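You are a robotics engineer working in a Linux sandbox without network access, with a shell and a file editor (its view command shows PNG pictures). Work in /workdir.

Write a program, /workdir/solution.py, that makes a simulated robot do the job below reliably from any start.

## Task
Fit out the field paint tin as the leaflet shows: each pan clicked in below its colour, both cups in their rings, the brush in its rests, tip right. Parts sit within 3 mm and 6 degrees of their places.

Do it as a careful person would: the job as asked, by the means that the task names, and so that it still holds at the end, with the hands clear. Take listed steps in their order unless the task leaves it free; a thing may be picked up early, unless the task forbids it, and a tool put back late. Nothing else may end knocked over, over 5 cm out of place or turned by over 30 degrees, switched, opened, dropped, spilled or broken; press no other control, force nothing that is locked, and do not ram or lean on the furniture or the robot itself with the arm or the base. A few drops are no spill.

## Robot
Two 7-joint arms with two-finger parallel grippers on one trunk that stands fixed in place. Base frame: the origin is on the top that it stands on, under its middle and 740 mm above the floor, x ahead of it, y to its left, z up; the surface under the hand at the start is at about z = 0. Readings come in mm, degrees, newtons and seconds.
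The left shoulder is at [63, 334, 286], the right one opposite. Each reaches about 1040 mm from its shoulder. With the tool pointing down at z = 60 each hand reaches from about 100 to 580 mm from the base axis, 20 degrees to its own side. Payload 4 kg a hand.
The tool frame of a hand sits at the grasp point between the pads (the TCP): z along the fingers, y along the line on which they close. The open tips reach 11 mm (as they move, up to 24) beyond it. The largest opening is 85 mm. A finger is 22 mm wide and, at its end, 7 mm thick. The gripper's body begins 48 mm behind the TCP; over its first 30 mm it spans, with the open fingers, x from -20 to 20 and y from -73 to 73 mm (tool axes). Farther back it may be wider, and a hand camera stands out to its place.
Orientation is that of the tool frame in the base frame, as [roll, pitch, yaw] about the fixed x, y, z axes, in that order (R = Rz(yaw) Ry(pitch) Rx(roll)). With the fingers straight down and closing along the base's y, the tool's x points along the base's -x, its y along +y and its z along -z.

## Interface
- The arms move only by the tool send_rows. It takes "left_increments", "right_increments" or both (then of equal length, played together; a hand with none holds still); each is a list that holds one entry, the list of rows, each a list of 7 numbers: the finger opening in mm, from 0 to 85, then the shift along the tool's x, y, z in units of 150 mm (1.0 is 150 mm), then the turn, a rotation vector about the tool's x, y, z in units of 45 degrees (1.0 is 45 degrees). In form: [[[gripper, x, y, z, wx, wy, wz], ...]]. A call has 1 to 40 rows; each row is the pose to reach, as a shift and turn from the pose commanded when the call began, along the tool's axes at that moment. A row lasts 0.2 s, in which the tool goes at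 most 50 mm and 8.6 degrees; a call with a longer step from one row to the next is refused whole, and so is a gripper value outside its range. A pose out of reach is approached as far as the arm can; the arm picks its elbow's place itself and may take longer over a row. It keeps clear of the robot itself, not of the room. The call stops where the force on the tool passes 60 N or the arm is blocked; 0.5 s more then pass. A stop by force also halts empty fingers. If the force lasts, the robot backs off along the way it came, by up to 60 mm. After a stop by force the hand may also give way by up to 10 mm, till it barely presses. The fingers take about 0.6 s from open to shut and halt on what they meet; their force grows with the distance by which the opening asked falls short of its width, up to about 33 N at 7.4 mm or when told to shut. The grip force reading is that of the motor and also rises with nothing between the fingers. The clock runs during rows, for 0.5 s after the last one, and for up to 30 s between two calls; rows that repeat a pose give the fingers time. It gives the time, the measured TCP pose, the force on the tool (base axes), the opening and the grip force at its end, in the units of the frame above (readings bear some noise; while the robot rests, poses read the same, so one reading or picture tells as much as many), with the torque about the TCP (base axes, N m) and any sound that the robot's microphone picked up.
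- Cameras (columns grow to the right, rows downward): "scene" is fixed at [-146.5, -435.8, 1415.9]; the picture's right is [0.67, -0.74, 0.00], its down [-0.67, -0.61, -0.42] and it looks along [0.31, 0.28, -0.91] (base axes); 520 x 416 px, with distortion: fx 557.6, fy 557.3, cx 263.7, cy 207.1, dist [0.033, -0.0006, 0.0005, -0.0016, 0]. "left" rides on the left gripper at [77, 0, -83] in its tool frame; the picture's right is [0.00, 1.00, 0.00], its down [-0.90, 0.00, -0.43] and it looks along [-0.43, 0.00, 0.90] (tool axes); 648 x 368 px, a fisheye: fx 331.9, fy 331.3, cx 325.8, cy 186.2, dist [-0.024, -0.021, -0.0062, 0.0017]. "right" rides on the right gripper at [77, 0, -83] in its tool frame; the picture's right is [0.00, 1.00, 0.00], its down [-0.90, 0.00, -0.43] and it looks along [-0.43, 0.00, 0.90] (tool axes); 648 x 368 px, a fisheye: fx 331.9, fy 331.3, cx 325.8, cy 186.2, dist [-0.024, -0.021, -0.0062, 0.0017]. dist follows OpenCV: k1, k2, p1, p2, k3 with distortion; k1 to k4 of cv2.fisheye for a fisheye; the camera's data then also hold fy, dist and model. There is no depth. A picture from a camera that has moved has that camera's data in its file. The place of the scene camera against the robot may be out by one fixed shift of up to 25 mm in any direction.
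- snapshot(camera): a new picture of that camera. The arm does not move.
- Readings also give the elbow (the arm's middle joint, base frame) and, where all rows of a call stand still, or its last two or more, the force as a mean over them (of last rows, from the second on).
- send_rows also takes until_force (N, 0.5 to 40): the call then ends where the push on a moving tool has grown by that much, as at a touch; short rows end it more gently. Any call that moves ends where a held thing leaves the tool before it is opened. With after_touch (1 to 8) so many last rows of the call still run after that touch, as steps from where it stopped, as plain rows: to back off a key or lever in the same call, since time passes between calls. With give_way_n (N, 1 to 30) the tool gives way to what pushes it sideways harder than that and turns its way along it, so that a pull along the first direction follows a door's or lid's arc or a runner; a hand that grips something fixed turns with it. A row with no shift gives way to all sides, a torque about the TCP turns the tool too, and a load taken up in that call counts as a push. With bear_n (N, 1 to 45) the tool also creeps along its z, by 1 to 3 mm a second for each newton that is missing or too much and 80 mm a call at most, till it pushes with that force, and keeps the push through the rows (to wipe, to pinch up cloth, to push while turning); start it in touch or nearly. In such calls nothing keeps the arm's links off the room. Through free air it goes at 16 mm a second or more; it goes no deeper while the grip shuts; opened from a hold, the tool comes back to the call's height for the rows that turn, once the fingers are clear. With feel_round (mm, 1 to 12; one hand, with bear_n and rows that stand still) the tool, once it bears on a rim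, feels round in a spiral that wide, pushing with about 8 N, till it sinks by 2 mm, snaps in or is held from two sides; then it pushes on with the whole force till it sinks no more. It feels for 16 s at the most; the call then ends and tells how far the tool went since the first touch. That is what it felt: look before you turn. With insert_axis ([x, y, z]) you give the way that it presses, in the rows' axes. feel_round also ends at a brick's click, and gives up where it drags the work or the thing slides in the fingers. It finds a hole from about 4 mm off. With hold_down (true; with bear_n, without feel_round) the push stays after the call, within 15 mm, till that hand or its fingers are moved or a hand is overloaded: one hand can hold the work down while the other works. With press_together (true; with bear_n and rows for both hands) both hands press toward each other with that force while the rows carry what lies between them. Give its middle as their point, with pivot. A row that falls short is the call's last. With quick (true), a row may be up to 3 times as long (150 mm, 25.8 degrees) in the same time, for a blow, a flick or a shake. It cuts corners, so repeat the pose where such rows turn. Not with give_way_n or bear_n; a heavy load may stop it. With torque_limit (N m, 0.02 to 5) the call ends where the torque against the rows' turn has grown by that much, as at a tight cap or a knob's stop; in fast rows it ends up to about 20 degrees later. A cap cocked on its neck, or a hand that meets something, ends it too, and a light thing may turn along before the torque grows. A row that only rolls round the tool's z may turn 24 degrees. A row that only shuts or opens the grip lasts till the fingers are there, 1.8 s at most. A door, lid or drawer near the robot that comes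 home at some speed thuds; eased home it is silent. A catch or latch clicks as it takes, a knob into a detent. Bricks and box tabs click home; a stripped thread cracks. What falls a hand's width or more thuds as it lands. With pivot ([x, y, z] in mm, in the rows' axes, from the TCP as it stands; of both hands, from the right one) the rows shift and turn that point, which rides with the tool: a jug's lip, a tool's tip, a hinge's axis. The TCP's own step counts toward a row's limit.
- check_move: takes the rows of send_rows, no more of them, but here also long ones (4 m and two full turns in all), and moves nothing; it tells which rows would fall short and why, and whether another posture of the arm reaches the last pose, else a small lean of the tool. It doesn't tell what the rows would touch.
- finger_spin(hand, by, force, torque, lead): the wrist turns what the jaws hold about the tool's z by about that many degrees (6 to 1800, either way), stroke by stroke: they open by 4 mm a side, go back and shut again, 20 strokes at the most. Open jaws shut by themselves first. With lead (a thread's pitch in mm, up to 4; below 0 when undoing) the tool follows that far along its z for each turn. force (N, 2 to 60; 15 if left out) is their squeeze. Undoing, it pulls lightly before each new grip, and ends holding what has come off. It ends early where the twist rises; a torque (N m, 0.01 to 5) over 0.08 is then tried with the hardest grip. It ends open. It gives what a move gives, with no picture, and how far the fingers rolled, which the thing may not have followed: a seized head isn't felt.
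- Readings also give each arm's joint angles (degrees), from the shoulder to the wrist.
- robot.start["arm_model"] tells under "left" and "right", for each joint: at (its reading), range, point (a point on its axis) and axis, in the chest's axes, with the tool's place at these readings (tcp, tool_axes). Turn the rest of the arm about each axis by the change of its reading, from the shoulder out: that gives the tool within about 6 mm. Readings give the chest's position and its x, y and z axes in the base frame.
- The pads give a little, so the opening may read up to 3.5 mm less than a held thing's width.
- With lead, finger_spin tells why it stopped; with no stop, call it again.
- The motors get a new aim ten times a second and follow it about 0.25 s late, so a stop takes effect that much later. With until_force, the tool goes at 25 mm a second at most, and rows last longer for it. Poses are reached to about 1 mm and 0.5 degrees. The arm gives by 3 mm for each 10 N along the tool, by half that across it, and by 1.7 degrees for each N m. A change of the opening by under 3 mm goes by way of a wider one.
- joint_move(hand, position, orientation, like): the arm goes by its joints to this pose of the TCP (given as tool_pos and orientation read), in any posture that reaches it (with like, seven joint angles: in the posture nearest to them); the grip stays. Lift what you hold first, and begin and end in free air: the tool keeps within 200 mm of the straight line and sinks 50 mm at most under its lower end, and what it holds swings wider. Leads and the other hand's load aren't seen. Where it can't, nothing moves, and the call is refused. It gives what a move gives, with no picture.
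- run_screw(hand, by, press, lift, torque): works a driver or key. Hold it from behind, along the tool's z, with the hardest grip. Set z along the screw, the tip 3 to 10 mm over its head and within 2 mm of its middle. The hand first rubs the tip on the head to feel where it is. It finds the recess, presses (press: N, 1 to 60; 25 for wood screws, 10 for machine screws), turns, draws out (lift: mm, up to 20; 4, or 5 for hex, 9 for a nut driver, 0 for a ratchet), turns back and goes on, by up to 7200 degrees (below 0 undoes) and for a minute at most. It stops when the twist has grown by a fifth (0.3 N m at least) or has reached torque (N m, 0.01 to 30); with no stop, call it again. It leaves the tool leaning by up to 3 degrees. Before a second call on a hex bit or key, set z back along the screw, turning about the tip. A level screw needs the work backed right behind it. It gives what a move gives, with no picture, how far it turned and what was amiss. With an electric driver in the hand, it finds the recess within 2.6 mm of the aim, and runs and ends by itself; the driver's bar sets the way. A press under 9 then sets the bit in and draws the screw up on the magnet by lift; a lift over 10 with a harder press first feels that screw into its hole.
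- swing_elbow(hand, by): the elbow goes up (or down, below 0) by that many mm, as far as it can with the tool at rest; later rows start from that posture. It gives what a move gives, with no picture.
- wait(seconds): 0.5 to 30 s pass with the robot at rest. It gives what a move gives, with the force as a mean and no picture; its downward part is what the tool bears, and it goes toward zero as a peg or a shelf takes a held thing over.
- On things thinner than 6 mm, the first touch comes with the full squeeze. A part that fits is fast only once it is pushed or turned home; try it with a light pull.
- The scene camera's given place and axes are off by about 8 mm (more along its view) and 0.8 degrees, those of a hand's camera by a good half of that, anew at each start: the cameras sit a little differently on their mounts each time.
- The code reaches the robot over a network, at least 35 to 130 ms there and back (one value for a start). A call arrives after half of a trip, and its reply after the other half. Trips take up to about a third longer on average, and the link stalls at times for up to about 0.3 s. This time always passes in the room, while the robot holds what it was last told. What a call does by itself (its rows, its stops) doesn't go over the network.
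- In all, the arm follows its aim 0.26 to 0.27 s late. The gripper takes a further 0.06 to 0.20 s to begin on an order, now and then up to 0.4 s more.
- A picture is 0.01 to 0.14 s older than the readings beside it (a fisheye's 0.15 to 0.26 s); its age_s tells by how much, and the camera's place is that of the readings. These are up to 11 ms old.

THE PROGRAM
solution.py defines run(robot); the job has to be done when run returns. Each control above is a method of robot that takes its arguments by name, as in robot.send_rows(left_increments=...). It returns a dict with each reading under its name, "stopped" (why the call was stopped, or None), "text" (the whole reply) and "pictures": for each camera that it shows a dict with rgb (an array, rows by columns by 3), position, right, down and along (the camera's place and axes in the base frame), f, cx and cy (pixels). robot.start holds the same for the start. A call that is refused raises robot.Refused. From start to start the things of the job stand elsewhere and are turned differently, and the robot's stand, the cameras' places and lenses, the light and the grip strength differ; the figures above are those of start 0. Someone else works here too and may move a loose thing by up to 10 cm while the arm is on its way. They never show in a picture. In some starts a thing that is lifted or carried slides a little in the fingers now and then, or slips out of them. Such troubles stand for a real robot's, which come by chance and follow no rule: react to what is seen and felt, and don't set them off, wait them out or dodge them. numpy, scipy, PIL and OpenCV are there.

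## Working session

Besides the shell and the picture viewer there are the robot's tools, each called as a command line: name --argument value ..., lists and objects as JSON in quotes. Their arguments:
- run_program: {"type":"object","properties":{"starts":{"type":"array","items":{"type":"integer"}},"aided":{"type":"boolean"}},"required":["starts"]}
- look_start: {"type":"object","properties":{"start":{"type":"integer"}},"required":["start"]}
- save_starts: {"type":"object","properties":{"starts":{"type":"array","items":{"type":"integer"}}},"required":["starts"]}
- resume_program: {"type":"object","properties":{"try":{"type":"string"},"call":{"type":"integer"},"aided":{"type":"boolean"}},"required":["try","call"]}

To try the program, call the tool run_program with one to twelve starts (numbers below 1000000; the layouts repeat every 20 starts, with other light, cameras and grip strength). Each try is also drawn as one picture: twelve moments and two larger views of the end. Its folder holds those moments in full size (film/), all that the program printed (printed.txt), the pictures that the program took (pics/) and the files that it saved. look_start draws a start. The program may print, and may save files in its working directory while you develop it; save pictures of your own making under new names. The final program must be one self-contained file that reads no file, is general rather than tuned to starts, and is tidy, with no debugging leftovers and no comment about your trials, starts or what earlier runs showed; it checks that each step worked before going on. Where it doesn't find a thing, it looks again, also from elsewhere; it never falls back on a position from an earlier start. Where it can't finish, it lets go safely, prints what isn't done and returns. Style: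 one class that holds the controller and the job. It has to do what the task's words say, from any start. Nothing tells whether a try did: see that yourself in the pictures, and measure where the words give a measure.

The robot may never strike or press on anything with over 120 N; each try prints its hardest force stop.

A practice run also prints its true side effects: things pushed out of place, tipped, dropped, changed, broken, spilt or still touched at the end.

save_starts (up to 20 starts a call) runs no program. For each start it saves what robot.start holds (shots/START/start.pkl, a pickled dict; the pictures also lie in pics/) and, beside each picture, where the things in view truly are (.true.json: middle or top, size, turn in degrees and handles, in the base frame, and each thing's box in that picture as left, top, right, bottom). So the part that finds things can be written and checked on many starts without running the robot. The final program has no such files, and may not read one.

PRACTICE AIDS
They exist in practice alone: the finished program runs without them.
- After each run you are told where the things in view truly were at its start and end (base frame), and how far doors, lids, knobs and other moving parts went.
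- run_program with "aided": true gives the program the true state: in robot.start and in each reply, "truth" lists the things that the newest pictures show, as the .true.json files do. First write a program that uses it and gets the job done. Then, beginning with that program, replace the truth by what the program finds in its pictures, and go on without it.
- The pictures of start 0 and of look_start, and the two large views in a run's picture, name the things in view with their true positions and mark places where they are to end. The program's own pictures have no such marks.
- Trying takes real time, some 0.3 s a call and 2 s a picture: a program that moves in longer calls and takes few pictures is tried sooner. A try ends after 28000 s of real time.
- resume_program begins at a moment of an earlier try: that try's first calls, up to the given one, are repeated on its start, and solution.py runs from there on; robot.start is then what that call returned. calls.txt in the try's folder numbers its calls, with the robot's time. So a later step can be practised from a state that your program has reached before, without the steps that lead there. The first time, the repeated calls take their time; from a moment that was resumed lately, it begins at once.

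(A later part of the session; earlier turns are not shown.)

View /workdir/runs/017_start213/film.png

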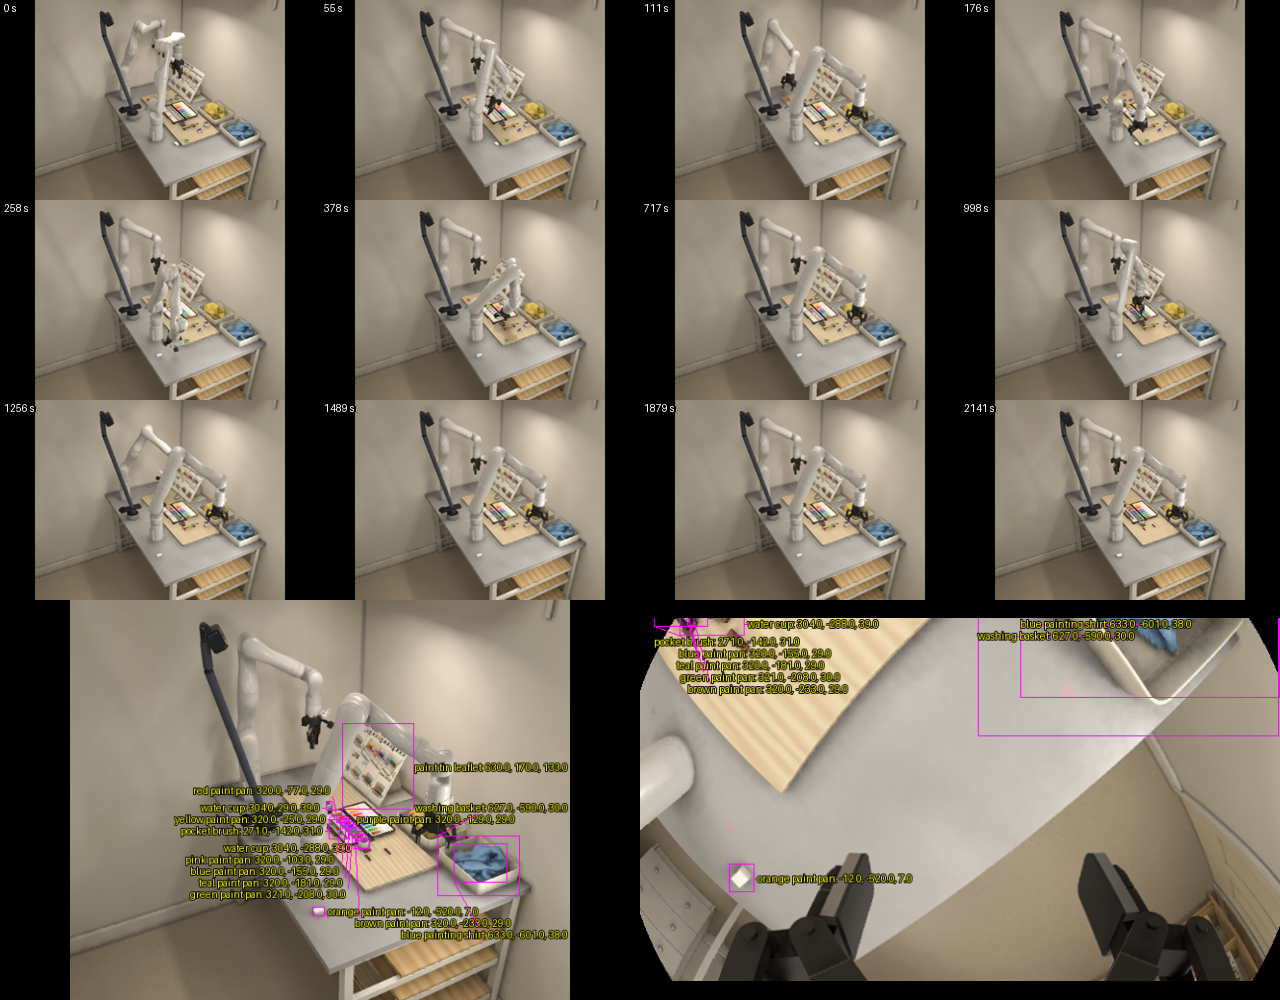

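```bash
cd /workdir; ls; ls runs | tail -30; wc -l solution.py src/*.py; cat runs/017_start213/printed.txt
```

```text
build.sh
dev
final.sh
pics
runs
shots
solution.py
src
start0
view
010_start108
010_start111
010_start114
011_start112
011_start117
012_start103
013_start120
013_start121
013_start124
013_start126
013_start129
014_start122
014_start130
014_start133
014_start135
014_start136
014_start138
015_start110
016_start203
016_start205
016_start207
016_start208
016_start211
016_start212
017_start202
017_start213
017_start214
017_start216
017_start217
017_start219
  1637 solution.py
   274 src/00_head.py
   303 src/10_arm.py
    82 src/20_eye.py
   193 src/30_fit.py
   258 src/40_find.py
   149 src/50_know.py
   136 src/60_plan.py
   255 src/70_job.py
    36 src/exp1.py
    29 src/exp2.py
    33 src/rec.py
    43 src/run_drop.py
     5 src/run_rec.py
    26 src/run_slide.py
     4 src/trace.py
  3463 total
A pan slipped out of the right hand.
Not in place: pan 2.
```

```bash
cd /workdir; cat src/00_head.py src/10_arm.py
```

```text
"""Fit out the field paint tin: nine pans below their colours, two cups, then the brush.

Lengths are in mm and angles in degrees. Poses are 4 x 4 matrices in the base frame. The tin's
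frame lies on the table under the tin's middle, x toward the lid and y to the left.
"""
from itertools import islice, product
from types import SimpleNamespace as Record

import cv2
import numpy as np
from scipy.optimize import linear_sum_assignment
from scipy.spatial.transform import Rotation

HANDS = ("left", "right")
SIDE = {"left": 1, "right": -1}
X, Y, Z = np.eye(3)

# The tin and its surroundings, in the tin's frame.
BOARD_TOP, TIN_FLOOR, RAIL_TOP = 18.0, 22.0, 26.0
BOARD = (-125.0, 205.0, -380.0, 380.0)
PITCH, BAY_X = 26.0, 16.0
CHART, SWATCH = np.array([96.0, 0.0, 28.7]), (46.5, 20.4)
RING_Y, RING_FLOOR, STAND_TOP = 159.0, 22.0, 24.0
BRUSH_PLACE = (-34.0, -11.5, 31.0)
FIXTURES = [  # boxes as x, y and z ranges
    (-900, 900, -1500, 1500, -100, 0),  # table
    (*BOARD, 0, BOARD_TOP),
    (-58, 58, -126, 126, 0, TIN_FLOOR),
    (-5, -2.5, -119, 119, 0, RAIL_TOP), (34.5, 38, -119, 119, 0, RAIL_TOP),  # the bays' rails
    *[(-5, 38, y - 1.5, y + 1.5, 0, RAIL_TOP) for y in np.arange(-4.5, 5) * PITCH],
    (-58, -54, -126, 126, 0, 34), (54, 64, -126, 126, 0, 34),  # the tin's and the lid's walls
    (-58, 178, 122, 126, 0, 34), (-58, 178, -126, -122, 0, 34), (173, 180, -126, 126, 0, 34),
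    (60, 178, -126, 126, 0, CHART[2]),
    (-43, -25, 41, 49, 0, 32), (-43, -25, -34, -26, 0, 32),  # the brush's rests
    (-24, 24, 126, 187, 0, 30), (-24, 24, -187, -126, 0, 30),  # rings
    (-66, -58, -40, 40, 0, 26), (-66, -40, 110, 135, 0, 26), (-66, -40, -135, -110, 0, 26),
    (30, 60, 126, 135, 0, 26), (30, 60, -135, -126, 0, 26),  # cleats
    *[(x - 5, x + 5, -245, -205, 0, STAND_TOP) for x in (-15, 70)],  # the brush's stand
    *[(x - 5, x + 5, -235, -215, 0, 35) for x in (-15, 70)],
    *[(218 + 0.48 * z, 450, 60, 570, 0, z + 28) for z in range(0, 270, 28)],  # leaflet
    (220, 450, -720, 0, 0, 125),  # trays
    (445, 900, -1500, 1500, 0, 2000), (-900, 900, 618, 900, 0, 2000),  # room walls
]
TRUNK = [((0, 0, 0), (0, 0, 20), 52), ((-90, 0, 98), (48, 0, 98), 34),  # capsules, base frame
         ((0, 0, 100), (-140, 0, 760), 24), ((-140, 0, 760), (-140, 0, 900), 130)]

# The parts. A pan's and a cup's z is up, a pan's y its length; the brush's x points to its tip.
HALF = {"pan": np.array([11.0, 18.0, 7.0]), "cup": np.array([20.0, 20.0, 17.0]),
        "brush": np.array([76.5, 6.0, 6.0])}
COUNT = {"pan": 9, "cup": 2, "brush": 1}
PAINT, CUP_BORE, CUP_BASE = np.array([9.7, 16.7]), 17.8, 19.0
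BUTT, FERRULE = -72.7, (34.8, 51.8)
BRUSH_RADII = ((BUTT, 23, FERRULE[0], 53, 59, 74), (6, 6, 4.4, 3.6, 4, 0.6))

# Grips, in a part's frame: the point that the fingers aim at, and how far their tips pass it.
GRIP_POINT = {"pan": 0 * X, "cup": 0 * X, "brush": -19 * X}
SEATING_DEPTHS = {"pan": (0.5, -1), "cup": (-1,), "brush": (5.5, 3)}
DEPTHS = {"pan": (4, 1.5, -1, -3.5), "cup": (3,), "brush": (3, 1.5)}
OFFSETS = {"pan": (0, 4, -4, 8, -8), "cup": (0,), "brush": (0, 20, -20)}
PLACE_YAWS = {"pan": (90, -90), "cup": range(0, 360, 30), "brush": (-90,)}
SEATING_FORCE = {"pan": 22, "cup": 10, "brush": 10}
SAFE_HEIGHT, CARRY_HEIGHT = 60.0, 66.0  # above anything that stands on the board or in the tin

# Where the cameras search, in the tin's frame, on its left; mirrored for its right.
SURVEY = ((-120, 90), (-125, 270), (-30, 330), (100, 270))
WIDER_SURVEY = ((-175, 30), (-180, 190), (-110, 410), (70, 410), (150, 200), (-30, 210))
TIN_SURVEY = ((0, 85), (115, 60))

# The hand camera in the tool's frame.
LENS, SIGHT = np.array([77.0, 0.0, -83.0]), np.array([-0.43, 0.0, 0.903])


def turn(axis, angle):
    return Rotation.from_rotvec(np.multiply(axis, angle), degrees=True).as_matrix()


def pose(position=(0, 0, 0), axes=np.eye(3)):
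    result = np.eye(4)
    result[:3, :3], result[:3, 3] = axes, position
    return result


def apply(frame, points):
    return np.asarray(points, float) @ frame[:3, :3].T + frame[:3, 3]


def shifted(frame, shift):
    return pose(shift) @ frame


def unit(vectors):
    return vectors / (np.linalg.norm(vectors, axis=-1, keepdims=True) + 1e-12)


def heading(vector):
    return np.degrees(np.arctan2(vector[1], vector[0]))


def angle_between(a, b):
    return np.degrees(Rotation.from_matrix(a[:3, :3].T @ b[:3, :3]).magnitude())


def distance(a, b):
    return np.linalg.norm(a[:3, 3] - b[:3, 3])


def wrapped(angle):
    return (angle + 180) % 360 - 180


def alike(a, b):
    return distance(a, b) < 6 and angle_between(a, b) < 10


def upright(frame):
    return bool(frame[2, 2] > np.cos(np.radians(8)))


def lean_of(tool):
    """The angle between a tool's fingers and straight down."""
    return np.degrees(np.arccos(np.clip(-tool[2, 2], -1, 1)))


def slanted(azimuth, slant):
    """The downward line of sight from a camera that stands off toward `azimuth`."""
    return turn(Z, azimuth) @ turn(Y, slant) @ -Z


def extent(kind, way):
    """How far a part reaches from its middle along a way in its own frame."""
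    x, y, z = np.abs(way) * HALF[kind]
    return {"pan": x + y + z, "cup": np.hypot(x, y) + z, "brush": x + np.hypot(y, z)}[kind]


def tint(colour):
    """Hue and chroma, which glare and shade change least."""
    red, green, blue = colour
    vector = (red - (green + blue) / 2, (green - blue) * 0.866)
    return heading(vector), np.hypot(*vector) + 1


def coloured(colours):
    """The share of these colours that are neither white nor grey."""
    return np.clip((np.ptp(colours, axis=1) / (colours.max(1) + 10) - 0.17) / 0.12, 0, 1).mean()


def pointing_down(yaw, lean=0.0):
    """Tool axes with the camera on the side `yaw`; a positive lean raises the camera."""
    return turn(Z, yaw) @ turn(Y, -lean) @ np.diag([1.0, -1.0, -1.0])


def tip_reach(opening):
    """How far the fingertips stand beyond the TCP; the fingers swing on 57.5 mm links."""
    return np.sqrt(57.5 ** 2 - (opening / 2 - 5.5) ** 2) - 33.2


def nudged(frame, changes):
    """Poses that differ from one by rows of a shift and a turn, both along the base's axes."""
    changes = np.atleast_2d(changes)
    result = np.tile(frame, (len(changes), 1, 1))
    result[:, :3, :3] = turn(changes[:, 3:], 1) @ frame[:3, :3]
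    result[:, :3, 3] += changes[:, :3]
    return result


def sample(image, pixels):
    flat = np.asarray(pixels, np.float32).reshape(-1, pixels.shape[-2], 2)
    values = cv2.remap(image, flat, None, cv2.INTER_LINEAR, borderMode=cv2.BORDER_REPLICATE)
    return values.reshape(pixels.shape[:-1] + image.shape[2:])


def rectangle_edges(middle, u, v, white_inside, spacing=5.0):
    """Rows of (point, step along the edge, way to the whiter side, the face's normal, printed)."""
    normal, rows = unit(np.cross(u, v)), []
    for out, along in ((u, v), (-u, v), (v, u), (-v, u)):
        count = max(2, round(2 * np.linalg.norm(along) / spacing))
        for share in np.linspace(-0.8, 0.8, count):
            rows.append([*(middle + out + share * along), *(2 * along / count),
                         *unit(-out if white_inside else out), *normal, not white_inside])
    return rows


def circle_edges(height, radius, whiter, normal):
    """Edge rows for a circle round z; the whiter side and the face's normal are given at its x."""
    row = np.array([(radius, 0, height), Y * radius * np.radians(15), whiter, normal])
    return [[*(row @ axes.T).ravel(), 0] for axes in turn(Z, np.arange(0, 360, 15.0)[:, None])]


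def edge_models():
    """The edges that are fixed on each thing, as the pictures show them."""
    x, y, z = np.diag(HALF["pan"])
    pan = rectangle_edges(z, PAINT[0] * X, PAINT[1] * Y, False)
    for middle, u, v in ((z, x, y), (-z, y, x), (x, y, z), (-x, z, y), (y, z, x), (-y, x, z)):
        pan += rectangle_edges(middle, u, v, True)
    top = HALF["cup"][2]
    cup = circle_edges(top, CUP_BORE, X, Z)
    for side, radius in ((1, HALF["cup"][0]), (-1, CUP_BASE)):
        cup += circle_edges(side * top, radius, -X, side * Z) + circle_edges(side * top, radius, -side * Z, X)
    chart = [row for k in range(9) for row in rectangle_edges(
        CHART + (4 - k) * PITCH * Y, SWATCH[0] / 2 * X, SWATCH[1] / 2 * Y, False)]
    return {"pan": np.array(pan), "cup": np.array(cup), "tin": np.array(chart), "brush": np.zeros((0, 13))}


def stances(kind, leaning):
    """The ways in which a part may lie, each with its lowest point at height 0."""
    yaws = turn(Z, np.arange(0, 360, 3.0 if kind == "brush" else 10.0)[:, None])
    if kind == "brush":
        return np.array([pose(axes @ X * along + 6 * Z, axes @ turn(Y, tilt)) for axes in yaws
                         for along in range(-72, 73, 8) for tilt in ((-6, 6) if leaning else (0,))])
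    tilts = [tilt for tilt in range(0, 181, 15) if (tilt % 90 != 0) == leaning]
    rows = []
    for tilt in tilts:
        for axis in (X, Y) if kind == "pan" and tilt % 180 else (X,):
            axes = turn(axis, tilt)
            count = 36 if tilt % 180 else 18 if kind == "pan" else 1
            rows += [pose(extent(kind, axes[2]) * Z, yaw @ axes) for yaw in yaws[:count]]
    return np.array(rows)


def box_points(half, spacing):
    grid = np.meshgrid(*[np.linspace(-h, h, 2 + int(2 * h / spacing)) for h in half])
    return np.stack(grid, -1).reshape(-1, 3)


def body_points(kind, spacing):
    points = box_points(HALF[kind], spacing)
    if kind == "cup":
        points[:, :2] /= np.maximum(1, np.hypot(*points.T[:2]) / HALF[kind][0])[:, None]
    return points


def spheres_at(points, radius=0.0):
    return np.column_stack([points, np.broadcast_to(radius, len(points))])


def closings(kind):
    """Turns that take a part's y to the lines on which the fingers may close on it."""
    yaws = range(0, 360, {"pan": 90, "cup": 30, "brush": 180}[kind])
    return [turn(X, roll) @ turn(Z, yaw) for yaw in yaws for roll in ((0, 5, -5, 9, -9) if kind == "brush" else (0,))]


def places():
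    """Where the parts belong, in the leaflet's order. `rim` is the height at which a part enters."""
    rows = [(f"pan {k + 1}", "pan", (BAY_X, (4 - k) * PITCH, TIN_FLOOR + HALF["pan"][2]), RAIL_TOP)
            for k in range(COUNT["pan"])]
    rows += [(f"{name} cup", "cup", (0, side * RING_Y, RING_FLOOR + HALF["cup"][2]), 26.0)
             for name, side in (("left", 1), ("right", -1))]
    rows += [("brush", "brush", BRUSH_PLACE, 33.0)]
    return [Record(name=name, kind=kind, point=np.array(point), rim=rim, part=None, swatch=None, tries=0)
            for name, kind, point, rim in rows]


class PaintTinJob:
    """The controller of both arms and the job that they do."""

    def __init__(self, robot):
        self.robot = robot
        self.state = robot.start
        self.arms = {hand: self.arm_model(hand) for hand in HANDS}
        self.aim = {hand: self.measured(hand) for hand in HANDS}
        self.opening = {hand: min(85.0, self.state[hand + "_opening"]) for hand in HANDS}
        self.held = dict.fromkeys(HANDS)
        self.waiting = {hand: self.angles(hand) for hand in HANDS}
        self.working = None
        self.mount = {hand: np.zeros(6) for hand in HANDS}
        self.white = {hand: np.ones(3, np.float32) for hand in HANDS}
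        self.models = edge_models()
        self.stances = {(kind, leaning): stances(kind, leaning) for kind in HALF for leaning in (False, True)}
        self.places = places()
        self.parts = []
        self.tin = None
        self.last_seen = {}
        self.draw_relief()

    # ------------------------------------------------------------------ arm geometry

    def arm_model(self, hand):
        """The arm's joint axes, and what the closed-form posture needs of its upright stance."""
        given = self.robot.start["arm_model"][hand]
        chest = pose(self.state["chest position"], np.array(self.state["chest axes"]).T)
        arm = Record(at=np.array(given["at"]), limits=np.array(given["range"]),
                     points=apply(chest, given["point"]),
                     axes=unit(np.array(given["axis"]) @ chest[:3, :3].T),
                     tool=chest @ pose(given["tcp"], np.array(given["tool_axes"]).T))
        tools, points, axes = self.forward(arm, np.zeros((1, 7)))
        arm.upright = tools[0, :3, :3]
        arm.signs = np.sign(axes[0] @ (Y + Z))
        arm.shoulder = np.append(points[0, 0, :2], points[0, 1, 2])
        arm.upper, arm.fore = np.diff(points[0, [1, 3, 5], 2])
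        arm.hand = tools[0, 2, 3] - points[0, 5, 2]
        return arm

    @staticmethod
    def forward(arm, postures):
        """Tool poses, joint points and joint axes for rows of joint angles."""
        frames = np.tile(np.eye(4), (len(postures), 1, 1))
        points, axes = [], []
        for k, (point, axis) in enumerate(zip(arm.points, arm.axes)):
            points.append(frames[:, :3, :3] @ point + frames[:, :3, 3])
            axes.append(frames[:, :3, :3] @ axis)
            step = np.tile(np.eye(4), (len(postures), 1, 1))
            step[:, :3, :3] = turn(axis, (postures[:, k] - arm.at[k])[:, None])
            step[:, :3, 3] = point - step[:, :3, :3] @ point
            frames = frames @ step
        return frames @ arm.tool, np.stack(points, 1), np.stack(axes, 1)

    def solve_posture(self, hand, target, swivel):
        """Joint angles for a tool pose with the third joint at `swivel`, or None."""
        arm = self.arms[hand]
        wrist = target[:3, 3] - arm.hand * target[:3, 2] - arm.shoulder
        for _ in range(2):
            cos_elbow = (wrist @ wrist - arm.upper ** 2 - arm.fore ** 2) / (2 * arm.upper * arm.fore)
            if abs(cos_elbow) >= 1:
                return None
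            elbow = np.degrees(np.arccos(cos_elbow))
            bend = turn(Z, swivel) @ turn(Y, elbow)
            reach = arm.upper * Z + arm.fore * bend[:, 2]
            outward = reach[0] ** 2 + reach[2] ** 2 - wrist[2] ** 2
            if outward <= 0:
                return None
            outward = np.sqrt(outward)
            lift = heading((wrist[2], outward)) - heading((reach[2], reach[0]))
            pan = heading(wrist) - heading((outward, reach[1]))
            rest = (turn(Z, pan) @ turn(Y, lift) @ bend).T @ target[:3, :3] @ arm.upright.T
            roll, pitch = heading(rest[:, 2]), np.degrees(np.arccos(np.clip(rest[2, 2], -1, 1)))
            spin = heading((-rest[2, 0], rest[2, 1]))
            angles = wrapped(np.array([pan, lift, swivel, elbow, roll, pitch, spin]) * arm.signs)
            wrist = wrist + target[:3, 3] - self.forward(arm, angles[None])[0][0, :3, 3]
        return angles

    def limit_room(self, hand, angles):
        """Degrees left to the nearest joint limit; the elbow may come closer than the rest."""
        low, high = self.arms[hand].limits.T
        return np.min(np.minimum(angles - low, high - angles) * [1, 1, 1, 4, 1, 1.5, 1])

    def posture(self, hand, target, swivels=(0, 25, -25, 50, -50)):
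        """An elbow-up posture for a tool pose, off the limits and off the room, or None."""
        for swivel in swivels:
            angles = self.solve_posture(hand, target, swivel)
            if angles is not None and self.limit_room(hand, angles) > 12 \
                    and self.arm_clearance(hand, angles[None]) > 10:
                return angles
        return None

    # ------------------------------------------------------------------ clearances

    @staticmethod
    def finger_points(opening):
        half, tip = opening / 2, tip_reach(opening)
        rows = [(x, y, z) for x in (-11, -5.5, 0, 5.5, 11) for y in (0, 7.5) for z in (0, 6, 13, 21, 30)]
        rows += [(x, y, z) for x in (-8, 8) for y, z in ((11, 20), (16, 28))]
        rows += [(x, y, z) for x, y, z in ((-20, 12, 42), (20, 12, 42), (-14, 31, 44), (14, 31, 44))]
        return np.array([(x, side * (half + y), tip - z, 0) for x, y, z in rows for side in (-1, 1)])

    @staticmethod
    def hand_spheres(opening):
        """The gripper's body, the camera and the wrist as (x, y, z, radius) in the tool's frame."""
        span = max(42.0, opening / 2 + 11)
        return np.array([(0, y * span, z, 21) for y in (-1, -0.5, 0, 0.5, 1) for z in (-62, -80)]
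                        + [(0, 0, z, 40) for z in (-105, -135)]
                        + [(0, 0, z, 42) for z in (-175, -215, -260)]
                        + [(80, 0, -88, 23), (62, 0, -120, 20)]
                        + [(55, y, -165, 28) for y in (-26, 0, 26)], float)

    def boxes(self, skip=None, parts=None):
        """Fixtures and loose parts as (to box frames, half sizes)."""
        ranges = np.array(FIXTURES, float).reshape(-1, 3, 2)
        frames = [self.tin @ pose(middle) for middle in ranges.mean(2)]
        halves = list(np.diff(ranges)[..., 0] / 2)
        for part in self.parts if parts is None else parts:
            if part is not skip:
                frames.append(part.pose)
                halves.append(HALF[part.kind])
        return np.linalg.inv(frames), np.array(halves)

    @staticmethod
    def box_clearance(spheres, boxes):
        inverses, halves = boxes
        local = spheres[:, :3] @ inverses[:, :3, :3].transpose(0, 2, 1) + inverses[:, None, :3, 3]
        excess = np.abs(local) - halves[:, None]
        gap = np.linalg.norm(np.maximum(excess, 0), axis=2) + np.minimum(excess.max(2), 0)
        return (gap - spheres[:, 3]).min()

    @staticmethod
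    def capsule_clearance(spheres, capsules):
        least = np.inf
        for start, end, radius in capsules:
            along, offset = np.subtract(end, start), spheres[:, :3] - start
            share = np.clip(offset @ along / (along @ along), 0, 1)
            gap = np.linalg.norm(offset - share[:, None] * along, axis=1) - spheres[:, 3]
            least = min(least, gap.min() - radius)
        return least

    def robot_capsules(self, hand):
        """The trunk, both arms' bases and the other arm where it waits."""
        capsules = list(TRUNK)
        for arm in self.arms.values():
            capsules += [(arm.shoulder * (X + Y), arm.shoulder, 49),
                         (arm.shoulder - 30 * Z, arm.shoulder, 80)]
        other = self.other(hand)
        tools, points, _ = self.forward(self.arms[other], self.waiting[other][None])
        chain = [*points[0, [1, 3, 5]], tools[0, :3, 3]]
        return capsules + [(a, b, radius) for a, b, radius in zip(chain, chain[1:], (60, 60, 95))]

    @staticmethod
    def placed(spheres, tools):
        tools = np.reshape(tools, (-1, 4, 4))
        centres = spheres[:, :3] @ tools[:, :3, :3].transpose(0, 2, 1) + tools[:, None, :3, 3]
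        return np.column_stack([centres.reshape(-1, 3), np.tile(spheres[:, 3], len(tools))])

    def hand_clearance(self, hand, tools, opening, boxes):
        """The least gap between the hand at these poses and anything else; its body needs more."""
        fingers = self.placed(self.finger_points(opening), tools)
        body = self.placed(self.hand_spheres(opening), tools)
        gap = min(self.box_clearance(fingers, boxes), self.box_clearance(body, boxes) - 3)
        return min(gap, self.capsule_clearance(np.vstack([fingers, body]), self.robot_capsules(hand)) - 6)

    def arm_clearance(self, hand, postures):
        """The least gap between the arm's links and the room or the rest of the robot."""
        tools, points, _ = self.forward(self.arms[hand], postures)
        shoulder, elbow, wrist = points[:, 1], points[:, 3], points[:, 5]
        links = [((shoulder + elbow) / 2, 50), (elbow, 72), ((elbow + wrist) / 2, 48), (wrist, 62)]
        spheres = np.vstack([spheres_at(at, radius) for at, radius in links])
        capsules = self.robot_capsules(hand)
        gap = self.capsule_clearance(spheres, TRUNK + capsules[-3:])
        for tool, start, end in zip(tools, shoulder, elbow):
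            body = self.placed(self.hand_spheres(self.opening[hand]), tool)
            gap = min(gap, self.capsule_clearance(body, [(start, end, 45)]))
        return gap if self.tin is None else min(gap, self.box_clearance(spheres, self.boxes()))

    # ------------------------------------------------------------------ moving

    @staticmethod
    def other(hand):
        return HANDS[1 - HANDS.index(hand)]

    def measured(self, hand):
        axes = Rotation.from_euler("xyz", self.state[hand + "_orientation"], degrees=True)
        return pose(self.state[hand + "_tool_pos"], axes.as_matrix())

    def angles(self, hand):
        return np.array(self.state[hand + "_joint angles"])

    def rows_to(self, hand, target, opening, step):
        change = np.linalg.inv(self.aim[hand]) @ target
        shift, spin = change[:3, 3], Rotation.from_matrix(change[:3, :3]).as_rotvec(degrees=True)
        count = int(np.clip(np.ceil(max(np.linalg.norm(shift) / step, np.linalg.norm(spin) / 6)), 1, 36))
        return [[float(opening), *(shift * k / count / 150).tolist(), *(spin * k / count / 45).tolist()]
                for k in range(1, count + 1)]

    def slide(self, hand, target, step=20.0, rest=0, **options):
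        """Move the tool in a straight line; True if it got there."""
        rows = self.rows_to(hand, target, self.opening[hand], step)
        start = self.aim[hand]
        self.state = self.robot.send_rows(**{hand + "_increments": [rows + rows[-1:] * rest]}, **options)
        stopped, now = self.state["stopped"], self.measured(hand)
        pressing = np.linalg.norm(self.state[hand + "_force"]) > 3
        if stopped and "row's line" in stopped and angle_between(start, target) < 0.5:
            way = unit(target[:3, 3] - start[:3, 3])
            self.aim[hand] = shifted(start, way * (way @ (now - start)[:3, 3]))
        elif stopped or "bear_n" in options or distance(now, target) > (12 if pressing else 1.5):
            self.aim[hand] = now
        else:
            self.aim[hand] = target
        return not stopped and distance(now, target) < 6

    def set_fingers(self, hand, opening):
        if opening != self.opening[hand]:
            self.opening[hand] = opening
            self.slide(hand, self.aim[hand], rest=1)
        return self.state[hand + "_opening"]

    def way_is_clear(self, hand, start, end, opening, load):
        """Whether the joints can run evenly from one posture to the other."""
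        count = int(np.clip(np.abs(end - start).max() / 3, 6, 40))
        postures = np.linspace(start, end, count + 1)
        tools = self.forward(self.arms[hand], postures)[0]
        path = tools[:, :3, 3]
        if np.linalg.norm(path - np.linspace(path[0], path[-1], count + 1), axis=1).max() > 150 \
                or path[:, 2].min() < path[[0, -1], 2].min() - 35:
            return False
        if self.arm_clearance(hand, postures[1:]) < min(8, self.arm_clearance(hand, postures[:1]) - 2):
            return False
        if self.tin is None:
            return True
        boxes = self.boxes(load and load.part)

        def gap(poses):
            least = self.hand_clearance(hand, poses, opening, boxes)
            return min(least, self.box_clearance(self.placed(self.outline(load), poses), boxes)) if load else least

        way, ends = tools[1:-1], tools[[0, -1]]
        return self.lowest(way, opening, load) > min(SAFE_HEIGHT, self.lowest(ends, opening, load) - 1) \
            and gap(way) > min(8, gap(ends) - 2)

    @staticmethod
    def outline(load):
        """Points round a held part, in the tool's frame."""
        return spheres_at(apply(load.grip, box_points(HALF[load.part.kind], 16)))

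    def lowest(self, tools, opening, load=None):
        """The height of the lowest point of a hand and its load."""
        spheres = [self.finger_points(opening), self.hand_spheres(opening)]
        spheres = self.placed(np.vstack(spheres + [self.outline(load)] if load else spheres), tools)
        return (spheres[:, 2] - spheres[:, 3]).min()

    def raised(self, tool, opening, load=None):
        """The pose straight above one, at which a hand and its load pass over everything."""
        return shifted(tool, max(15, CARRY_HEIGHT - self.lowest(tool, opening, load)) * Z)

    def detours(self, hand, here, between, target):
        """Stops on the way from one pose to another: none, then ever higher and farther round."""
        home, outward = self.home(hand), unit((here[:3, 3] - self.arms[hand].shoulder) * (X + Y))
        yield []
        for rise in (10, 30, 70, 130):
            up, middle, over = (shifted(stop, rise * Z) for stop in (here, between, target))
            yield from ([middle], [over], [up], [up, over], [up, middle, over])
            if rise > 30:
                out = shifted(up, rise * outward)
                yield from ([out], [out, over], [home], [up, home], [out, home], [home, over],
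                            [up, home, over], [out, home, over])

    def route(self, hand, here, start, target, opening, load=None, refused=()):
        """Legs (pose, posture) from a pose and posture to a target, or None. Refused legs are left out."""
        goal = self.posture(hand, target)
        if start is None or goal is None:
            return None
        between = self.forward(self.arms[hand], np.array([(start + goal) / 2]))[0][0]
        between[2, 3] = max(between[2, 3], (here[2, 3] + target[2, 3]) / 2)
        for stops in self.detours(hand, here, between, target):
            poses, postures = [here, *stops, target], [start, *(self.posture(hand, stop) for stop in stops), goal]
            if any(distance(a, c) < 35 and distance(b, d) < 35 for a, b in zip(poses, poses[1:]) for c, d in refused):
                continue
            if all(angles is not None for angles in postures) \
                    and all(self.way_is_clear(hand, a, b, opening, load) for a, b in zip(postures, postures[1:])):
                return list(zip(poses, postures))[1:]
        return None

    def travel(self, hand, target):
        """Take the tool through free air to a pose, the other arm waiting; True if it got there."""
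        if self.working not in (None, hand):
            self.park(self.working)
        self.working, refused = hand, []
        while len(refused) < 8:
            legs = self.route(hand, self.aim[hand], self.angles(hand), target, self.state[hand + "_opening"],
                              self.held[hand], refused)
            if not legs:
                trace("no route", hand, target[:3, 3].round())
                break
            for stop, angles in legs:
                orientation = Rotation.from_matrix(stop[:3, :3]).as_euler("xyz", degrees=True)
                try:
                    self.state = self.robot.joint_move(hand=hand, position=stop[:3, 3].tolist(),
                                                       orientation=orientation.tolist(), like=angles.tolist())
                except self.robot.Refused:
                    trace("refused", hand, self.aim[hand][:3, 3].round(), stop[:3, 3].round())
                    refused.append((self.aim[hand], stop))
                    break
                if self.state["stopped"] or distance(self.measured(hand), stop) > 4:
                    trace("travel stopped", self.state["stopped"])
                    self.aim[hand] = self.measured(hand)
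                    return False
                self.aim[hand] = stop
            else:
                return True
        return False

    def home(self, hand):
        """Where a hand waits: ahead of its own shoulder, clear of the tin and of the other arm."""
        return pose((370, 285 if hand == "left" else -620, 230), pointing_down(-45 * SIDE[hand]))

    def park(self, hand):
        if not self.travel(hand, self.home(hand)):
            self.slide(hand, shifted(self.aim[hand], max(0, 230 - self.aim[hand][2, 3]) * Z), until_force=10)
            self.travel(hand, self.home(hand))
        self.waiting[hand], self.working = self.angles(hand), None
```

```bash
cd /workdir; cat src/20_eye.py src/30_fit.py
```

```text
    # ------------------------------------------------------------------ cameras

    def picture(self, hand, given):
        """A hand camera's picture with its lens, its given place and the tool's pose."""
        axes = Rotation.from_matrix(np.array([given["right"], given["down"], given["along"]]).T)
        return self.prepare(Record(
            hand=hand, rgb=given["rgb"].astype(np.float32), tool=self.measured(hand),
            given=pose(given["position"], axes.as_matrix()), bend=np.array(given["dist"]),
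            focus=np.array([given["f"], given["fy"]]), middle=np.array([given["cx"], given["cy"]]),
            opening=self.state[hand + "_opening"], robot=self.robot_capsules(hand)))

    def snapshot(self, hand):
        self.slide(hand, self.aim[hand])
        return self.picture(hand, self.robot.snapshot(camera=hand)["pictures"][hand])

    def camera(self, picture, mount=None):
        """The camera's pose, corrected for how it sits on its mount."""
        mount = self.mount[picture.hand] if mount is None else mount
        return picture.given @ pose(mount[:3], turn(mount[3:], 1))

    def project(self, picture, points, mount=None):
        camera = self.camera(picture, mount)
        local = (np.asarray(points, float) - camera[:3, 3]) @ camera[:3, :3]
        radius = np.hypot(local[..., 0], local[..., 1]) + 1e-9
        angle = np.minimum(np.arctan2(radius, local[..., 2]), 1.45)
        bent = angle * np.polyval([*picture.bend[::-1], 1], angle ** 2)
        return local[..., :2] * (bent / radius)[..., None] * picture.focus + picture.middle

    def rays(self, picture, pixels):
        offset = (np.asarray(pixels, float) - picture.middle) / picture.focus
        angle = bent = np.linalg.norm(offset, axis=-1, keepdims=True)
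        for _ in range(8):
            angle = bent / np.polyval([*picture.bend[::-1], 1], np.minimum(angle, 1.3) ** 2)
        local = np.concatenate([unit(offset) * np.sin(angle), np.cos(angle)], -1)
        return local @ self.camera(picture)[:3, :3].T

    def at_height(self, picture, pixels, height):
        """Where the rays of these pixels meet a level plane."""
        origin, rays = self.camera(picture)[:3, 3], self.rays(picture, pixels)
        return origin + rays * ((height - origin[2]) / np.minimum(rays[..., 2], -1e-3))[..., None]

    def in_sight(self, camera, point, capsules):
        """Whether no part of the robot stands between a camera and a point."""
        line = np.linspace(camera, point, 25)[1:-1]
        return self.capsule_clearance(spheres_at(line, np.linspace(0, 12, 23)), capsules) > 0

    def viewpoints(self, hand, point, reach, toward=-Z, yaw=None):
        """Tool poses that show a point from `reach` away, or a little farther; the best first."""
        start, found = self.angles(hand), []
        yaws = range(0, 360, 30) if yaw is None else np.add(yaw, (0, 15, -15, 30, -30))
        for lean, turned, farther in product((25, 10, 40, -5, 55, 70), yaws, (0, 35, 80)):
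            axes = pointing_down(turned, lean)
            tool = pose(point - axes @ (LENS + (reach + farther) * SIGHT), axes)
            angles = self.solve_posture(hand, tool, 0) if self.lowest(tool, 0) > SAFE_HEIGHT else None
            if angles is not None:
                cost = np.degrees(np.arccos(np.clip(axes @ SIGHT @ unit(toward), -1, 1))) + farther / 3
                cost += np.abs(angles - start).max() / 8 if yaw is None else abs(turned - yaw)
                found.append((cost, tool))
        boxes, capsules = self.boxes(), self.robot_capsules(hand)
        for _, tool in sorted(found, key=lambda entry: entry[0]):
            if self.in_sight(apply(tool, LENS), point, capsules) and self.hand_clearance(hand, tool, 85, boxes) > 8 \
                    and self.posture(hand, tool) is not None:
                yield tool

    def look(self, hand, point, reach, toward=-Z, yaw=None):
        """A picture of a point, or None where this hand can't get one."""
        for tool in islice(self.viewpoints(hand, point, reach, toward, yaw), 4):
            if self.travel(hand, tool):
                self.set_fingers(hand, 85)
                return self.snapshot(hand)
        return None

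    def hands_for(self, point):
        """Both hands, the one on the point's side of the tin first."""
        return HANDS if point[1] > self.tin[1, 3] + 1 else HANDS[::-1]

    def look_at(self, point, reach, slants=(-Z,)):
        """Pictures of a point along these lines of sight, by whichever hand can take them."""
        pictures = [next(filter(None, (self.look(hand, point, reach, toward)
                                       for hand in self.hands_for(point))), None) for toward in slants]
        return list(filter(None, pictures))

    # ------------------------------------------------------------------ fitting outlines

    def prepare(self, picture):
        """Add the whiteness, in which all edges are sought, and the pixels that show the room."""
        picture.whiteness = cv2.GaussianBlur(
            np.log((picture.rgb / self.white[picture.hand]).min(2) + 60), (0, 0), 0.7)
        hidden = np.ones(picture.whiteness.shape, np.uint8)
        cv2.circle(hidden, tuple(picture.middle.astype(int).tolist()), 322, 0, -1)
        hidden[[0, -1]] = hidden[:, [0, -1]] = 1
        half, tip = picture.opening / 2, tip_reach(picture.opening)
        pad = [(x, half + y, tip - z) for x in (-11, 11) for y, z in ((0, 0), (7.5, 0), (0, 38), (18, 32))]
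        link = [(x, half + y, tip - z) for x in (-14, 14) for y, z in ((6, 40), (38, 42))] \
            + [(x, y, -55) for x in (-18, 18) for y in (12, 75)]
        for points in (pad, link):
            for side in (-1, 1):
                pixels = self.project(picture, apply(picture.tool, np.multiply(points, (1, side, 1))))
                cv2.fillConvexPoly(hidden, cv2.convexHull(pixels.astype(np.int32)), 1)
        picture.seen = 1 - cv2.dilate(hidden, np.ones((3, 3), np.uint8)).astype(np.float32)
        picture.slopes = None
        return picture

    def contours(self, kind, poses, eye):
        """Edge points of a thing at several poses, each with its step, whiter side and weight.

        `sure` marks the edges whose whiter side is known: painted ones, and those of a lit face
        that doesn't border on another lit face.
        """
        axes, origins = poses[:, :3, :3], poses[:, None, :3, 3]
        eyes, ups = (eye - origins) @ axes, axes[:, None, 2]
        model = np.tile(self.models[kind], (len(poses), 1, 1))
        points, steps, whiter, normals = np.split(model[..., :12], 4, axis=2)
        lit, lit_beyond = (normals * ups).sum(2), -(whiter * ups).sum(2)
        crease = ((eyes - points) * whiter).sum(2) < 0
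        sure = (model[..., 12] > 0) | (lit > 0.5) & (~crease | (lit > lit_beyond + 0.6))
        weights = np.clip(6 * (unit(eyes - points) * normals).sum(2), 0, 1) * np.where(sure, 1, 0.3)
        rows = [(points, steps, whiter, weights, sure)]

        def add(points, steps, whiter, weight, known):
            points, steps, whiter = np.broadcast_arrays(points, steps, whiter)
            rows.append((points, steps, whiter, np.full(points.shape[:2], weight),
                         np.full(points.shape[:2], known)))

        if kind == "cup":
            across, lying = unit(np.cross(Z, eyes)), np.abs(ups[..., 2]) < 0.5
            for side in (across, -across):
                add(side * HALF[kind][0] + np.arange(-12, 13, 6)[:, None] * Z, 6 * Z, -side, 0.3 + 0.7 * lying, lying)
        if kind == "brush":
            across = unit(np.cross(X, eyes))
            facing, along = np.cross(across, X), np.r_[-69:31:6, 54, 59, 64, 69][:, None]
            for side in (across, -across):
                add(along * X + side * np.interp(along, *BRUSH_RADII), 6 * X, side, 1.0, True)
            offsets = np.array([-2.2, -1.1, 0, 1.1, 2.2])[:, None]
            for at, way in zip(FERRULE, (X, -X)):
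                radius = np.interp(at, *BRUSH_RADII)
                add(at * X + across * offsets + facing * np.sqrt(radius ** 2 - offsets ** 2),
                    3 * across, way, 1.0, True)
            outward = unit(np.cross(across, eyes - BUTT * X))
            outward = outward * -np.sign(outward[..., :1])
            add(BUTT * X + across * offsets / 2 + 4.5 * outward, 2 * across, outward, 1.0, True)
        points, steps, whiter, weights, sure = (np.concatenate(column, 1) for column in zip(*rows))
        back = axes.transpose(0, 2, 1)
        return points @ back + origins, steps @ back, whiter @ back, weights, sure

    def expected_edges(self, kind, poses, picture):
        """The contours in a picture: points, pixels, normals to the whiter side, weights, `sure`."""
        points, steps, whiter, weights, sure = self.contours(kind, poses, self.camera(picture)[:3, 3])
        pixels, ahead, aside = self.project(picture, [points, points + 0.1 * steps, points + 0.3 * whiter])
        normals = (ahead - pixels)[..., ::-1] * (10, -10)
        weights = weights * np.linalg.norm(normals, axis=2) / 10
        normals = unit(normals) * np.sign((normals * (aside - pixels)).sum(2))[..., None]
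        return points, pixels, normals, weights, sure

    def find_edges(self, kind, frame, picture, span):
        """For each visible contour point, the best edge across it within `span` pixels."""
        columns = [column[0] for column in self.expected_edges(kind, frame[None], picture)]
        keep = (columns[3] > 0.02) & (sample(picture.seen, columns[1]) > 0.99)
        if kind != "tin":
            keep &= self.unhidden(picture, columns[0])
        points, pixels, normals, weights, sure = (column[keep] for column in columns)
        if not keep.any():
            return None
        offsets = np.arange(-span - 1, span + 1.01, 0.5)
        profile = sample(picture.whiteness, pixels[:, None] + offsets[:, None] * normals[:, None])
        slope, offsets = profile[:, 2:] - profile[:, :-2], offsets[1:-1]
        slope = np.where(sure[:, None], slope, np.abs(slope))
        peaks = (slope[:, 1:-1] >= slope[:, :-2]) & (slope[:, 1:-1] > slope[:, 2:])
        merit = np.tanh(slope[:, 1:-1] / 0.15) * peaks * (1 - 0.5 * (offsets[1:-1] / span) ** 2)
        best = merit.argmax(1) + 1
        before, peak, after = (slope[np.arange(len(best)), best + k] for k in (-1, 0, 1))
        offset = offsets[best] + np.clip(0.25 * (after - before) / (2 * peak - before - after + 1e-6), -0.5, 0.5)
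        strength = np.clip((peak - 0.01) / 0.04, 0, 1) * (merit.max(1) > 0)
        return Record(picture=picture, points=points, offset=offset, normals=normals, weights=weights,
                      sure=sure, strength=strength)

    def fit(self, kind, guess, pictures, spread, spans=(5, 3, 2, 2), mount_spread=None):
        """Move a pose till its contours lie on the pictures' edges.

        `spread` is the covariance of the guess. With `mount_spread` the camera's mount is fitted too.
        """
        stiffness = np.zeros((13, 13))
        stiffness[:6, :6] = np.linalg.inv(spread)
        stiffness[6:, 6:] = np.diag(np.append(np.full(6, 1e-4) if mount_spread is None else mount_spread, 0.2) ** -2)
        change, probes = np.zeros(13), 0.1 * np.vstack([np.zeros(6), np.eye(6)])
        if mount_spread is not None:
            change[6:12] = self.mount[pictures[0].hand]
        for span in spans:
            frame = nudged(guess, change[:6])[0]
            frames = nudged(frame, probes) @ np.linalg.inv(frame)
            matrix, pull = stiffness.copy(), stiffness @ change
            for edges in filter(None, (self.find_edges(kind, frame, picture, span) for picture in pictures)):
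                picture = edges.picture
                pixels = self.project(picture, [apply(moved, edges.points) for moved in frames])
                slopes = np.zeros((13, len(edges.points)))
                slopes[:6] = 10 * ((pixels[1:] - pixels[0]) * edges.normals).sum(2)
                if mount_spread is not None:
                    remounted = [self.project(picture, edges.points, change[6:12] + probe) for probe in probes[1:]]
                    slopes[6:12] = 10 * ((remounted - pixels[0]) * edges.normals).sum(2)
                slopes[12] = edges.sure
                errors = change[12] * edges.sure - edges.offset
                trust = edges.weights * edges.strength * np.where(edges.sure, 1, 0.3) / (1 + (3 * errors / span) ** 2)
                matrix += (slopes * trust) @ slopes.T
                pull += (slopes * trust) @ errors
            change -= np.linalg.solve(matrix, pull)
            if mount_spread is not None:
                self.mount[pictures[0].hand] = change[6:12].copy()
        return nudged(guess, change[:6])[0]

    def agreement(self, kind, frame, pictures):
        """The evidence for a thing at a pose, and the share of its sure edges that are seen."""
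        evidence = found = expected = 0.0
        for edges in filter(None, (self.find_edges(kind, frame, picture, 3) for picture in pictures)):
            trust = edges.weights * edges.strength * edges.sure
            blur = np.clip(trust @ edges.offset / (trust.sum() + 1), -0.9, 0.2)
            match = edges.strength / (1 + ((edges.offset - blur * edges.sure) / 1.3) ** 4)
            evidence += edges.weights @ (match - 0.4)
            found += edges.weights @ (match * edges.sure)
            expected += edges.weights @ edges.sure
        return evidence, found / (expected + 1)

    def top_view(self, picture, image, frame, area, height):
        """An image redrawn on a level plane of a frame, a pixel a mm: rows along x, columns along y."""
        x, y = np.mgrid[area[0]:area[1], area[2]:area[3]]
        return sample(image, self.project(picture, apply(frame, np.stack([x, y, 0 * x + height], -1))))

    # ------------------------------------------------------------------ finding the tin

    def find_chart(self, picture):
        """The tin's pose from the row of swatches in its lid, or None."""
        area = (100, 700, -500, 400)
        view = self.top_view(picture, picture.whiteness, np.eye(4), area, CHART[2])
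        x, y = np.mgrid[-70:71, -130:131]
        best = (0, None)
        for yaw in range(-24, 25, 2):
            u, v = (np.stack([x, y], -1) @ turn(Z, yaw)[:2, :2]).transpose(2, 0, 1)
            row = (np.abs(u) < SWATCH[0] / 2) & (np.abs(v) < 4.5 * PITCH)
            swatch = row & (np.abs((v + PITCH / 2) % PITCH - PITCH / 2) < SWATCH[1] / 2)
            paper = (np.abs(u) < SWATCH[0] / 2 + 3) & (np.abs(v) < 4.5 * PITCH) & ~swatch
            pattern = np.float32(paper / paper.sum() - swatch / swatch.sum())
            response = cv2.filter2D(view, -1, pattern)
            at = np.unravel_index(response.argmax(), response.shape)
            if response.max() > best[0]:
                best = response.max(), pose((area[0] + at[0], area[2] + at[1], CHART[2]), turn(Z, yaw)) @ pose(-CHART)
        tin = self.fit("tin", best[1], [picture], np.diag([10, 10, 8, 1, 1, 3]) ** 2, (8, 5, 3, 2))
        evidence, share = self.agreement("tin", tin, [picture])
        return tin if share > 0.85 and evidence > 25 else None

    def fit_mount(self, tin, pictures, spans):
        """Fit a camera's mount and the tin's pose together to that camera's views of the chart."""
        tin = self.fit("tin", self.levelled(tin, 0), pictures, np.diag([20, 20, 1, 0.1, 0.1, 3]) ** 2,
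                       spans, mount_spread=np.repeat([4, 0.6], 3))
        return self.levelled(tin, tin[2, 3])

    def solve_mount(self, pictures):
        """Calibrate a camera on views of the chart; True if they all agree.

        The first view has to show the whole chart; each further one is turned a little more.
        """
        self.mount[pictures[0].hand] = np.zeros(6)
        tin = self.find_chart(pictures[0])
        if tin is None:
            return False
        tin = self.levelled(tin @ pose(CHART), CHART[2]) @ pose(-CHART)
        for count in range(1, len(pictures) + 1):
            tin = self.fit_mount(tin, pictures[:count], (20, 20, 12, 6, 3, 2, 2))
        if any(self.agreement("tin", tin, [picture])[1] < 0.8 for picture in pictures):
            return False
        self.tin = tin
        return True

    @staticmethod
    def levelled(frame, height):
        return pose((*frame[:2, 3], height), turn(Z, heading(frame[:3, 0])))
```

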